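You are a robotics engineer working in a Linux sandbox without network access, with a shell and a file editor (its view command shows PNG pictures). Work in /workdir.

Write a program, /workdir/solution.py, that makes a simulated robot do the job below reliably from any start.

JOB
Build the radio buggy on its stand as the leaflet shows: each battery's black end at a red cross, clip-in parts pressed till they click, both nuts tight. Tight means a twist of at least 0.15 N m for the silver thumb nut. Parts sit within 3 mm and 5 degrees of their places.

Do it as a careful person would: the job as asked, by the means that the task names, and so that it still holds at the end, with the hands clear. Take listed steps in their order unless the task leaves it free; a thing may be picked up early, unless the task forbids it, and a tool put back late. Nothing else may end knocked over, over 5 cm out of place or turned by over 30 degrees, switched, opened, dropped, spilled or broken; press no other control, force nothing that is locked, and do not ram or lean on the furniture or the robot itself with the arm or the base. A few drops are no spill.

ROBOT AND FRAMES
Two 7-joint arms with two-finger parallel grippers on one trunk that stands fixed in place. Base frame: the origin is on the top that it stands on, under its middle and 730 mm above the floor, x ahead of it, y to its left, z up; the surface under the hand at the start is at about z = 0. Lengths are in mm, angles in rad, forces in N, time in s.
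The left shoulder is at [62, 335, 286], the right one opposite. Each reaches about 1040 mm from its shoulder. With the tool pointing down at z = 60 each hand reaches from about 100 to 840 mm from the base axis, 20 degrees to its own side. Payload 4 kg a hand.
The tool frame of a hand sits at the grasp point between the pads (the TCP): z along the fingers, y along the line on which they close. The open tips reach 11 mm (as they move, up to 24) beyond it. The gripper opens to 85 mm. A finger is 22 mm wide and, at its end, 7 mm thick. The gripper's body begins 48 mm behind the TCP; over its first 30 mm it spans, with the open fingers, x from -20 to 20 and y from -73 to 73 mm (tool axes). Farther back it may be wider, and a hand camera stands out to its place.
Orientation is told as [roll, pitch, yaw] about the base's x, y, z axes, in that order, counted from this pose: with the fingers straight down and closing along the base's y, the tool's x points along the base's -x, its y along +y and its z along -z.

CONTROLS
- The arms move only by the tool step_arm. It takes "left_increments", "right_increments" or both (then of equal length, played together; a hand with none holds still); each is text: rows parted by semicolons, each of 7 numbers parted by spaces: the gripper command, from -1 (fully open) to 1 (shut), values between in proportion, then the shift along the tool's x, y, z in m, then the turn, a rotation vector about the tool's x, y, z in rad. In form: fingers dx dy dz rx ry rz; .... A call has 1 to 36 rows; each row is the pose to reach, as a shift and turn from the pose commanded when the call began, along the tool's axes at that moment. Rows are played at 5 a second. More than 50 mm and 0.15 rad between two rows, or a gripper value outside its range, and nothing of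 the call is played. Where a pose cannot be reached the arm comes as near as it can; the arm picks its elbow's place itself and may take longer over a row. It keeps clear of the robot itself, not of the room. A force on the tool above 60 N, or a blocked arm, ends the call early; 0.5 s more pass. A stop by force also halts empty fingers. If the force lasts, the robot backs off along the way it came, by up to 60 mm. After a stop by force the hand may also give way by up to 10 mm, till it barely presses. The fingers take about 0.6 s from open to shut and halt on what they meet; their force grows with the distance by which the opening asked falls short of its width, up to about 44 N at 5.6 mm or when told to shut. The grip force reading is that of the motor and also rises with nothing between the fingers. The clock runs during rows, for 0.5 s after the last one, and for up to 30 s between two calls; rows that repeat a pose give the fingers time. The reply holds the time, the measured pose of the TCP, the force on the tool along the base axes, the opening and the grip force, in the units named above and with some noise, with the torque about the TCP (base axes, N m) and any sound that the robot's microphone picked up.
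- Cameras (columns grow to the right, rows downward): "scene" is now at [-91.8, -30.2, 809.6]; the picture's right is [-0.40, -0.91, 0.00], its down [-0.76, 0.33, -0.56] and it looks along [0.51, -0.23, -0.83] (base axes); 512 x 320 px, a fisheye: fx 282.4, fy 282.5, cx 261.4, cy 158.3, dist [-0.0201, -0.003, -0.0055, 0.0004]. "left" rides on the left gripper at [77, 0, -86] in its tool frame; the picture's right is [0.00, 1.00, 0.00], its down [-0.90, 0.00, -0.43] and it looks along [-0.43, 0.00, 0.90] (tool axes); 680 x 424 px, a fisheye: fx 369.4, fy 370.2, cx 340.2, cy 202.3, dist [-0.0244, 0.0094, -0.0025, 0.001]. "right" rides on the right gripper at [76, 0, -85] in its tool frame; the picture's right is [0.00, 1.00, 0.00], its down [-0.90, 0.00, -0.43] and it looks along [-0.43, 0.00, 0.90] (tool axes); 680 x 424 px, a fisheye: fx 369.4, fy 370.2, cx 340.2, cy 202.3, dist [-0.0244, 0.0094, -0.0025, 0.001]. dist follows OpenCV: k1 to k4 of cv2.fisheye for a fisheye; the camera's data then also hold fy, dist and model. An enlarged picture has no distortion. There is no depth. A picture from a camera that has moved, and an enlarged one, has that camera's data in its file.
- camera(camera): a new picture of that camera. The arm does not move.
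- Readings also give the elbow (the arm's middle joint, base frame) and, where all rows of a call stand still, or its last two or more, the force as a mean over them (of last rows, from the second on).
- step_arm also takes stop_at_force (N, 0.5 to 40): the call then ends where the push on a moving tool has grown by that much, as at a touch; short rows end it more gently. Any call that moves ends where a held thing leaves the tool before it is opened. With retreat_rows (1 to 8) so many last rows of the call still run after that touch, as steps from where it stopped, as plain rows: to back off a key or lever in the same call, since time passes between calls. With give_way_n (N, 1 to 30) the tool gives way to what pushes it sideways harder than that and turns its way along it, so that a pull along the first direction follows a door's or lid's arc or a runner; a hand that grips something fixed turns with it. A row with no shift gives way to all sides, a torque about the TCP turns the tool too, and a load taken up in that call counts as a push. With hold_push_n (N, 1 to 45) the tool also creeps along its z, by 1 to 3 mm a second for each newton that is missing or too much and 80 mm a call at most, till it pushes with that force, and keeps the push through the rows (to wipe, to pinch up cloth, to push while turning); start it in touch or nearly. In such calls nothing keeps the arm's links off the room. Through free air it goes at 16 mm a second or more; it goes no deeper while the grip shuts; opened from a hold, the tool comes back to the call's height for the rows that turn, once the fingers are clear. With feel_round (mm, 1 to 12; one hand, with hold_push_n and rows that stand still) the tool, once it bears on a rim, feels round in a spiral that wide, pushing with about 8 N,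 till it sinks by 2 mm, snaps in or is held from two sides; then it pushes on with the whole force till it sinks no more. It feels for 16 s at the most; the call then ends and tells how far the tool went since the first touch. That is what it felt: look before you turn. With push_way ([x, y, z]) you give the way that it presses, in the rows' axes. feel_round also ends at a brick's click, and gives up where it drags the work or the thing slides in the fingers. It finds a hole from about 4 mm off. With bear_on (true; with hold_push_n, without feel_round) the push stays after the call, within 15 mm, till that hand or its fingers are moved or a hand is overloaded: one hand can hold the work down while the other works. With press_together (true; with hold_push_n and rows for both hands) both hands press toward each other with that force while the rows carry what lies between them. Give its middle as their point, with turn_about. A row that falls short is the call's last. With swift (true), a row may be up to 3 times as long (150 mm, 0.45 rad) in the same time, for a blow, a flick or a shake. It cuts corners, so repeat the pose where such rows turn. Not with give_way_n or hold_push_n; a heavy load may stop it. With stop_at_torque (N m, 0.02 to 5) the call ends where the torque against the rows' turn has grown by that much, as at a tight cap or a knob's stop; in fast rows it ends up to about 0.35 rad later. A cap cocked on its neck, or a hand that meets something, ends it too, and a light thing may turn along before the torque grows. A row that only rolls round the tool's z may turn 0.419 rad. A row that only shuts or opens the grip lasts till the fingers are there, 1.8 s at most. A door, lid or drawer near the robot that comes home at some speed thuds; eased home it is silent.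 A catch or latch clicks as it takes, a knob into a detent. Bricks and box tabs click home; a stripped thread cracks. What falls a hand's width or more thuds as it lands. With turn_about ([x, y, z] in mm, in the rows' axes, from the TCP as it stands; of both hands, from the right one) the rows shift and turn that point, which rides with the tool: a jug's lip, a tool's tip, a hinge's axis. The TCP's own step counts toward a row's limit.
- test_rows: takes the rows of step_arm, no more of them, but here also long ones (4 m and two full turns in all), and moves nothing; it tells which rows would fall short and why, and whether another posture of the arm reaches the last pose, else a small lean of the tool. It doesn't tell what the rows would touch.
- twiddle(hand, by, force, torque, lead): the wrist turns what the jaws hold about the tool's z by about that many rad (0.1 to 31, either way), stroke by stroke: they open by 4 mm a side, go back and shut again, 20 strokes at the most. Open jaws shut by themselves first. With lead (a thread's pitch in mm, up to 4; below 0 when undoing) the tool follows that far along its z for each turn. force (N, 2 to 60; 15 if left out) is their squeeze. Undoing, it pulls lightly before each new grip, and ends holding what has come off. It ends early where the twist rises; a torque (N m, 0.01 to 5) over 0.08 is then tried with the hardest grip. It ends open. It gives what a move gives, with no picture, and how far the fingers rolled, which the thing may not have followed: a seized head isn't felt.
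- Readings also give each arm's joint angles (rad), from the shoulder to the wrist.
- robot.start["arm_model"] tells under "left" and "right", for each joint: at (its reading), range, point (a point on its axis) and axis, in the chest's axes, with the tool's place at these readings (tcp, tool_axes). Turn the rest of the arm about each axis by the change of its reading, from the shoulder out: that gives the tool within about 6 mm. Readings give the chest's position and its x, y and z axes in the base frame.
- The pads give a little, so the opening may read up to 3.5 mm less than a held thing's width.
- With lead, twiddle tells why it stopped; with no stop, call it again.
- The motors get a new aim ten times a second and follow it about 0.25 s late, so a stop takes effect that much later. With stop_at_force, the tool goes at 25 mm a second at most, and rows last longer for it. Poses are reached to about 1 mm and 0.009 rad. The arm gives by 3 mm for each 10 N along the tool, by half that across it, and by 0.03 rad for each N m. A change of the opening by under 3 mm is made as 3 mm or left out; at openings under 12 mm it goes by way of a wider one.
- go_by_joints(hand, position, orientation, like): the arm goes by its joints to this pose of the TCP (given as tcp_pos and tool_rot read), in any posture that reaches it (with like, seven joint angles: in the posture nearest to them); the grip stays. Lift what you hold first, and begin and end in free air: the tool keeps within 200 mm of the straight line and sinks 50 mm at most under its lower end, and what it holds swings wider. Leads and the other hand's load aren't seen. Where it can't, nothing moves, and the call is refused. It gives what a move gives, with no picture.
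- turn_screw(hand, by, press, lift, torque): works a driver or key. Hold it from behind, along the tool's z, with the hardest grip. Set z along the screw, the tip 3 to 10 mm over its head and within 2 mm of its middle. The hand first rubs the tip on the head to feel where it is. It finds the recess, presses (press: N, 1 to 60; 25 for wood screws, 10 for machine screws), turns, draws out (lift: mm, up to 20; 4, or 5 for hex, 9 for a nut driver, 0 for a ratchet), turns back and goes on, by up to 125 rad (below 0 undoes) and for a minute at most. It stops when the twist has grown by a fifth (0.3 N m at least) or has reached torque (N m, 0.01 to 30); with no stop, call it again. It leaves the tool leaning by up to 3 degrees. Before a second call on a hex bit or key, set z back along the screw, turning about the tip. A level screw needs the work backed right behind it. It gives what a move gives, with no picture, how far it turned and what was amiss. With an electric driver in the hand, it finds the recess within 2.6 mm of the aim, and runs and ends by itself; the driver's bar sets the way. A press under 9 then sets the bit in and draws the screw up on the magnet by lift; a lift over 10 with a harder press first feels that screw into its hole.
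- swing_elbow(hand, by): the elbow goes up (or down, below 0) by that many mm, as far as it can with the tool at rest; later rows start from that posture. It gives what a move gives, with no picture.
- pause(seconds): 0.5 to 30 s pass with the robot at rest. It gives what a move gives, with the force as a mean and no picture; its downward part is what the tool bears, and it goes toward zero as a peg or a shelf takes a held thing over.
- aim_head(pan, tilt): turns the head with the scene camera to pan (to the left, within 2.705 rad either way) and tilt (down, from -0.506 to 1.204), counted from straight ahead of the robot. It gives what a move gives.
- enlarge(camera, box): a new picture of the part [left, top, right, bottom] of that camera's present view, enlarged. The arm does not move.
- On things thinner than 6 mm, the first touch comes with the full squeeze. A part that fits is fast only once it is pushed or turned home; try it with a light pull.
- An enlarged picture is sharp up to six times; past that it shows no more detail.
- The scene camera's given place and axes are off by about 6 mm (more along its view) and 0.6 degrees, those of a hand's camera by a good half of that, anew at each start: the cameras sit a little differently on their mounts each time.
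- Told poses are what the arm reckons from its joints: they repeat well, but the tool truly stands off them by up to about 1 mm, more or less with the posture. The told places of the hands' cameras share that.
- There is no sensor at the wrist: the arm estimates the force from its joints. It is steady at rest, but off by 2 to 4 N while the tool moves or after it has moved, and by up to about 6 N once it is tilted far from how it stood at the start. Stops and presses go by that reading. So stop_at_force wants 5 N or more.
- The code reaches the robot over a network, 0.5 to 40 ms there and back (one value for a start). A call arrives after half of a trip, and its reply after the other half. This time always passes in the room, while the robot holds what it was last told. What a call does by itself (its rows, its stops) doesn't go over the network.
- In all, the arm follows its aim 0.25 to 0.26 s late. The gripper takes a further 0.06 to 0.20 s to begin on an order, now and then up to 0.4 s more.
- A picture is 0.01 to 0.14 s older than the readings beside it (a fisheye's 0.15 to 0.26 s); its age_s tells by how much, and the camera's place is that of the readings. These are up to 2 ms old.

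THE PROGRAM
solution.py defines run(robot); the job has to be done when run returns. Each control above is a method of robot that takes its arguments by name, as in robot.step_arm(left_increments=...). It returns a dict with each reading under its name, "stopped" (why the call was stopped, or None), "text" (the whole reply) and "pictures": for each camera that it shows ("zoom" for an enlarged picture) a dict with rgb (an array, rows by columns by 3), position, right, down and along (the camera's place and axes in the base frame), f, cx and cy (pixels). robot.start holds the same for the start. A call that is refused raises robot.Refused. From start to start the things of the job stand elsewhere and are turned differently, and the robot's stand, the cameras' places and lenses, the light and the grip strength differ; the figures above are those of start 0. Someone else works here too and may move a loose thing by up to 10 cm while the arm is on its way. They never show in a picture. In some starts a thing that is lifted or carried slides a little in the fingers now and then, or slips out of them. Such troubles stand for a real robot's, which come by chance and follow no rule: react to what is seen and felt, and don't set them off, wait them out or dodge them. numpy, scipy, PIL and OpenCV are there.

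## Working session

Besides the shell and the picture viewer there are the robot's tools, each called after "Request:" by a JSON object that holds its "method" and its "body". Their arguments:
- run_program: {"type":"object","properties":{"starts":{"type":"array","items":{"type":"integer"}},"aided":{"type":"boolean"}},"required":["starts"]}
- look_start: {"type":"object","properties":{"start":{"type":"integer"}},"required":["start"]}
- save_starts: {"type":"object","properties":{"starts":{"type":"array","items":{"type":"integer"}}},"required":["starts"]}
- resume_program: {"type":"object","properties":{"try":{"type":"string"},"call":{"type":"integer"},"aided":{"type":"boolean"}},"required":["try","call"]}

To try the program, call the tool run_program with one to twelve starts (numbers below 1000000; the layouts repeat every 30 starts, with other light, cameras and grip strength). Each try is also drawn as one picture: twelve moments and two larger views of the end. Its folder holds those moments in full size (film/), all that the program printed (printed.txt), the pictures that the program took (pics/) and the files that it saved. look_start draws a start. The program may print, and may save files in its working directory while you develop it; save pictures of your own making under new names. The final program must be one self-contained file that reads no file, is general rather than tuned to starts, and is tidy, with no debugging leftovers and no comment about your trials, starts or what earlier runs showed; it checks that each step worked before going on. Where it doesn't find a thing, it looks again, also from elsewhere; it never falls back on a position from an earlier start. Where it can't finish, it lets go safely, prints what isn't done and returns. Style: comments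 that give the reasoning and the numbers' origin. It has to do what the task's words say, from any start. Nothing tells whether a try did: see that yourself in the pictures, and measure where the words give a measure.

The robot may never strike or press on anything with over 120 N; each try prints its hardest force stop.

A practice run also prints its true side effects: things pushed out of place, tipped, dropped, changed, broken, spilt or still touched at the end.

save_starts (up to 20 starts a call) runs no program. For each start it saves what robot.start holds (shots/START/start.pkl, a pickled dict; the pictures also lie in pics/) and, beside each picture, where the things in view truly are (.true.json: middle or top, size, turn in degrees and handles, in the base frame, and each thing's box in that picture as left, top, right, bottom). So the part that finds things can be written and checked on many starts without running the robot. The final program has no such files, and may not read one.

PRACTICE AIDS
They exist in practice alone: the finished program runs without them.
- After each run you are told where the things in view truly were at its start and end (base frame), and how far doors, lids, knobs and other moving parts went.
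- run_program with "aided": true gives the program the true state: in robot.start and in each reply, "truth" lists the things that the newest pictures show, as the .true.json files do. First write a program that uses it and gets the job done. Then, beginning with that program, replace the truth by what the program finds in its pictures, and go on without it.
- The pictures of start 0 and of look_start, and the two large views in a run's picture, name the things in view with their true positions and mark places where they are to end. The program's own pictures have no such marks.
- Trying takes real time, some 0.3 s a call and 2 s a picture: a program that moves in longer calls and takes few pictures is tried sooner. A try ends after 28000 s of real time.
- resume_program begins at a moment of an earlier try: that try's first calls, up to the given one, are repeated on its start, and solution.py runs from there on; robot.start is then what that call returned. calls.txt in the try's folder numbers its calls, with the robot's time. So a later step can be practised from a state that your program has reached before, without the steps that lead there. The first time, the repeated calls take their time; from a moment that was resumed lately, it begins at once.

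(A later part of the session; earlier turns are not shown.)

View /workdir/view/ends.png

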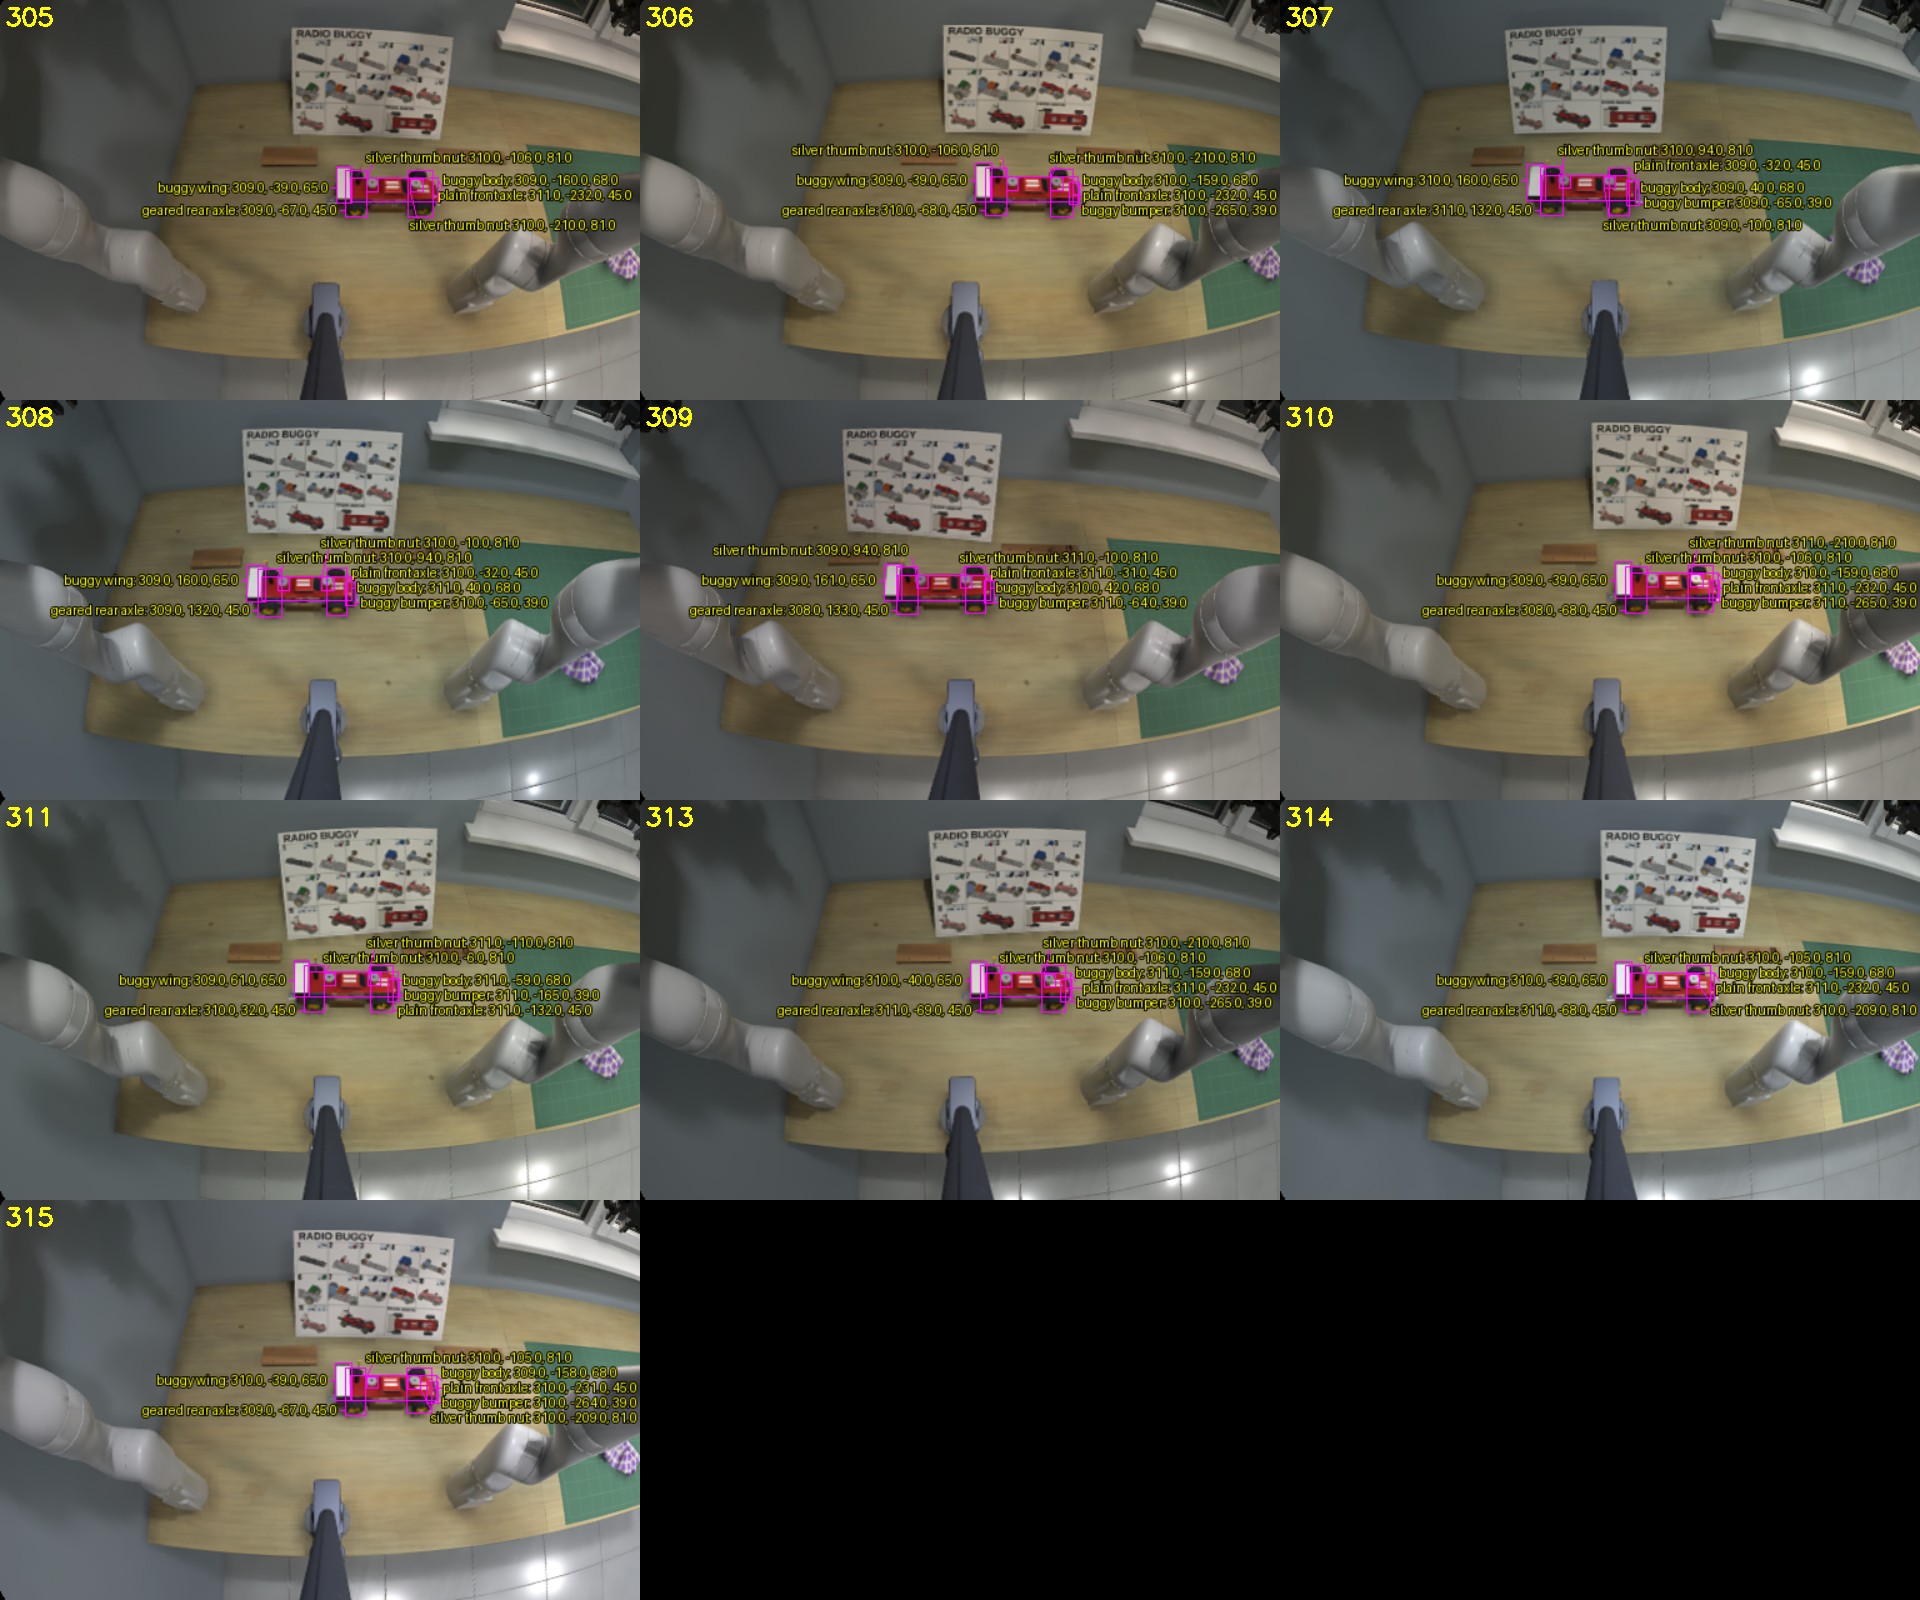

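```bash
cd /workdir; export OMP_NUM_THREADS=1; python3 tools/at.py 058_start315 309 -80 45 40 100 12 260; cp view/a.png view/motor315.png; python3 tools/at.py 058_start309 322 126 95 60 575 12 400; cp view/a.png view/aerial309.png; grep -n "NUT_TORQUE *=" solution.py; grep -n "doubts" solution.py; grep -n -i "open(\|pickle\|truth\|debug\|start [0-9]\|trial\|earlier run\|TODO" solution.py; cmp solution.py runs/058_start315/solution.py && echo same
```

```text
12
6
2190:NUT_TORQUE = 0.3    # N m; twice what is asked, as the wrist feels the twist only to about 0.1
2207:        self.doubts = []        # what could not be made sure of
2608:            self.doubts.append(f'the {step.kind.name} is pressed into its place, but no click was heard')
2676:        print('The buggy is built.', *builder.doubts, sep='\n')
same
```

View /workdir/view/motor315.png

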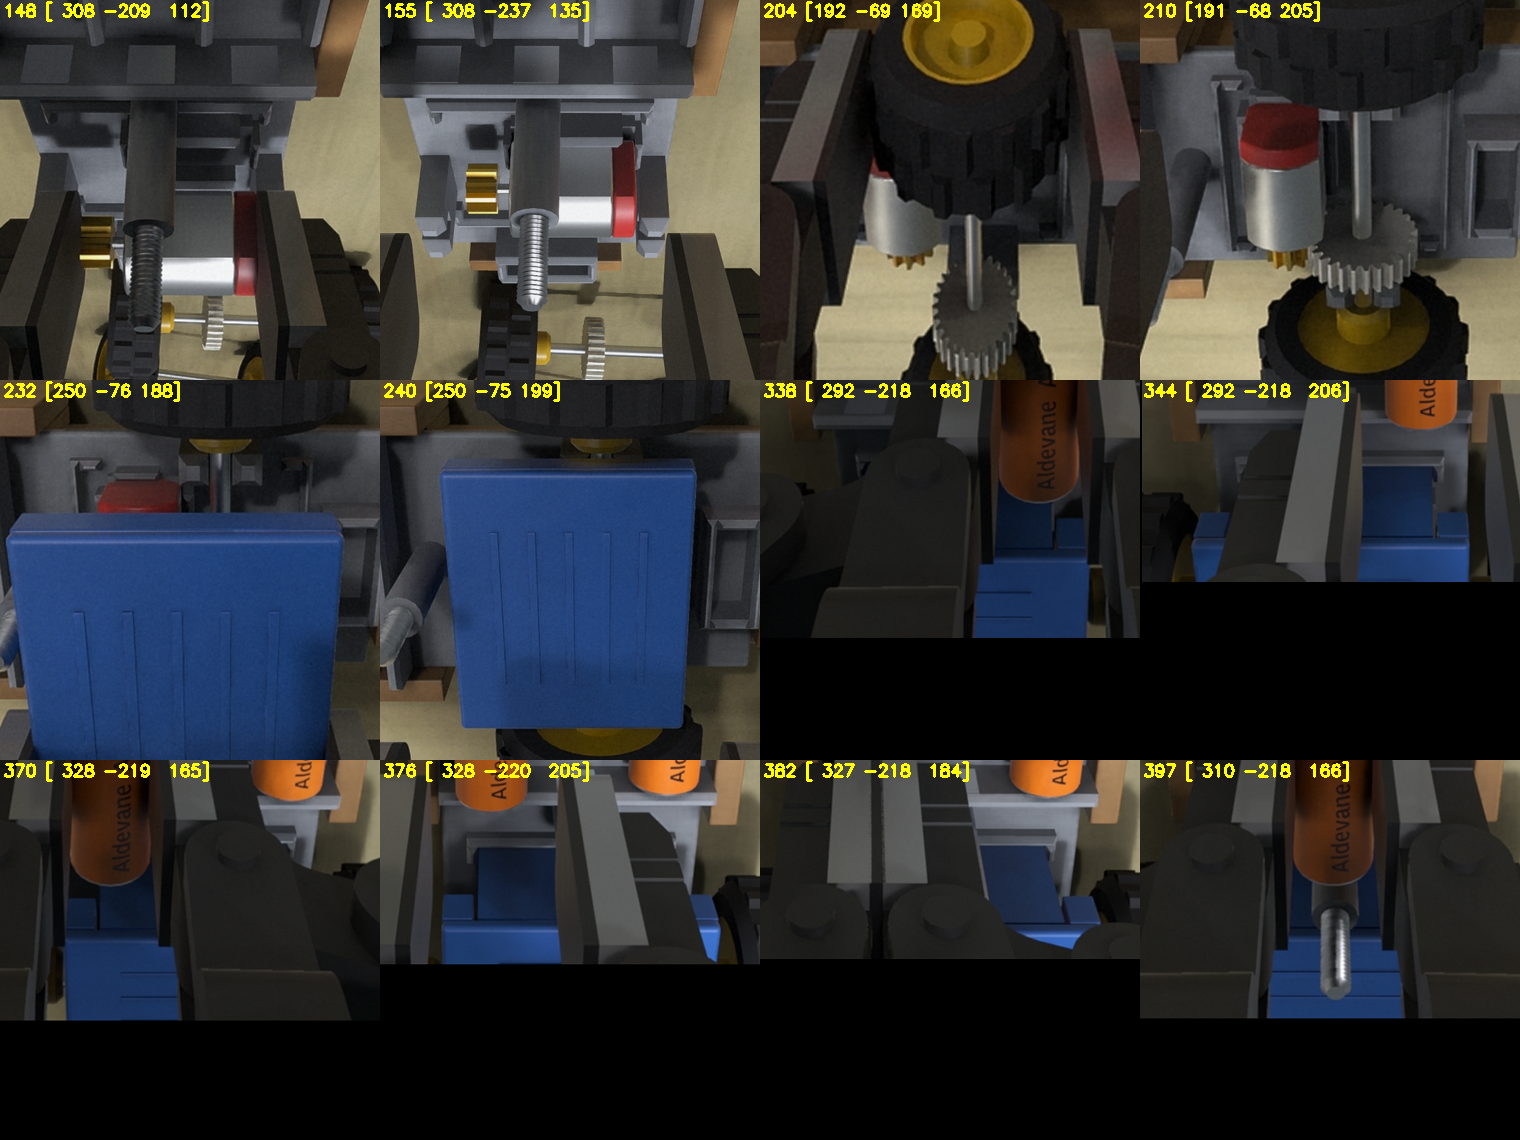

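View /workdir/view/aerial309.png

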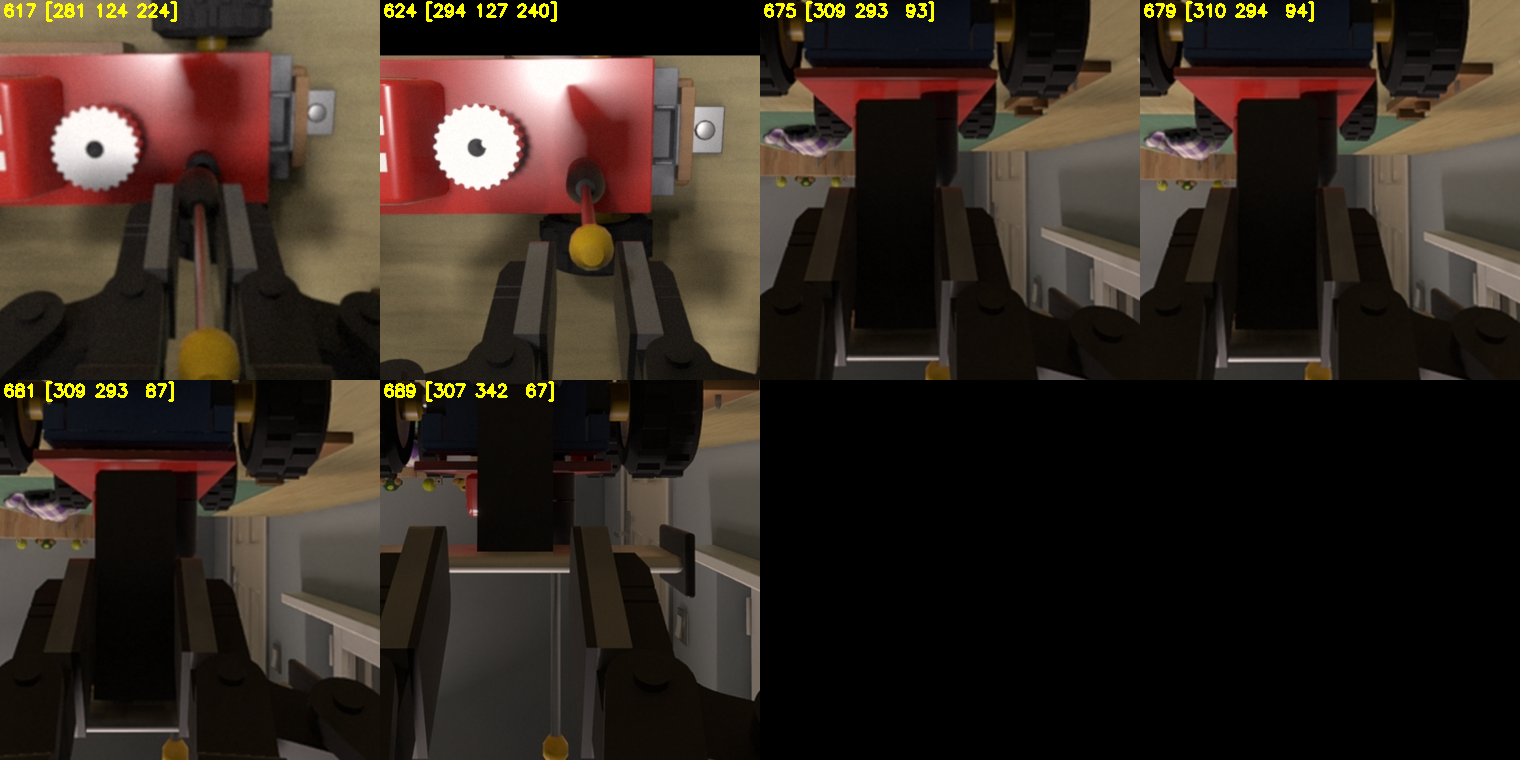

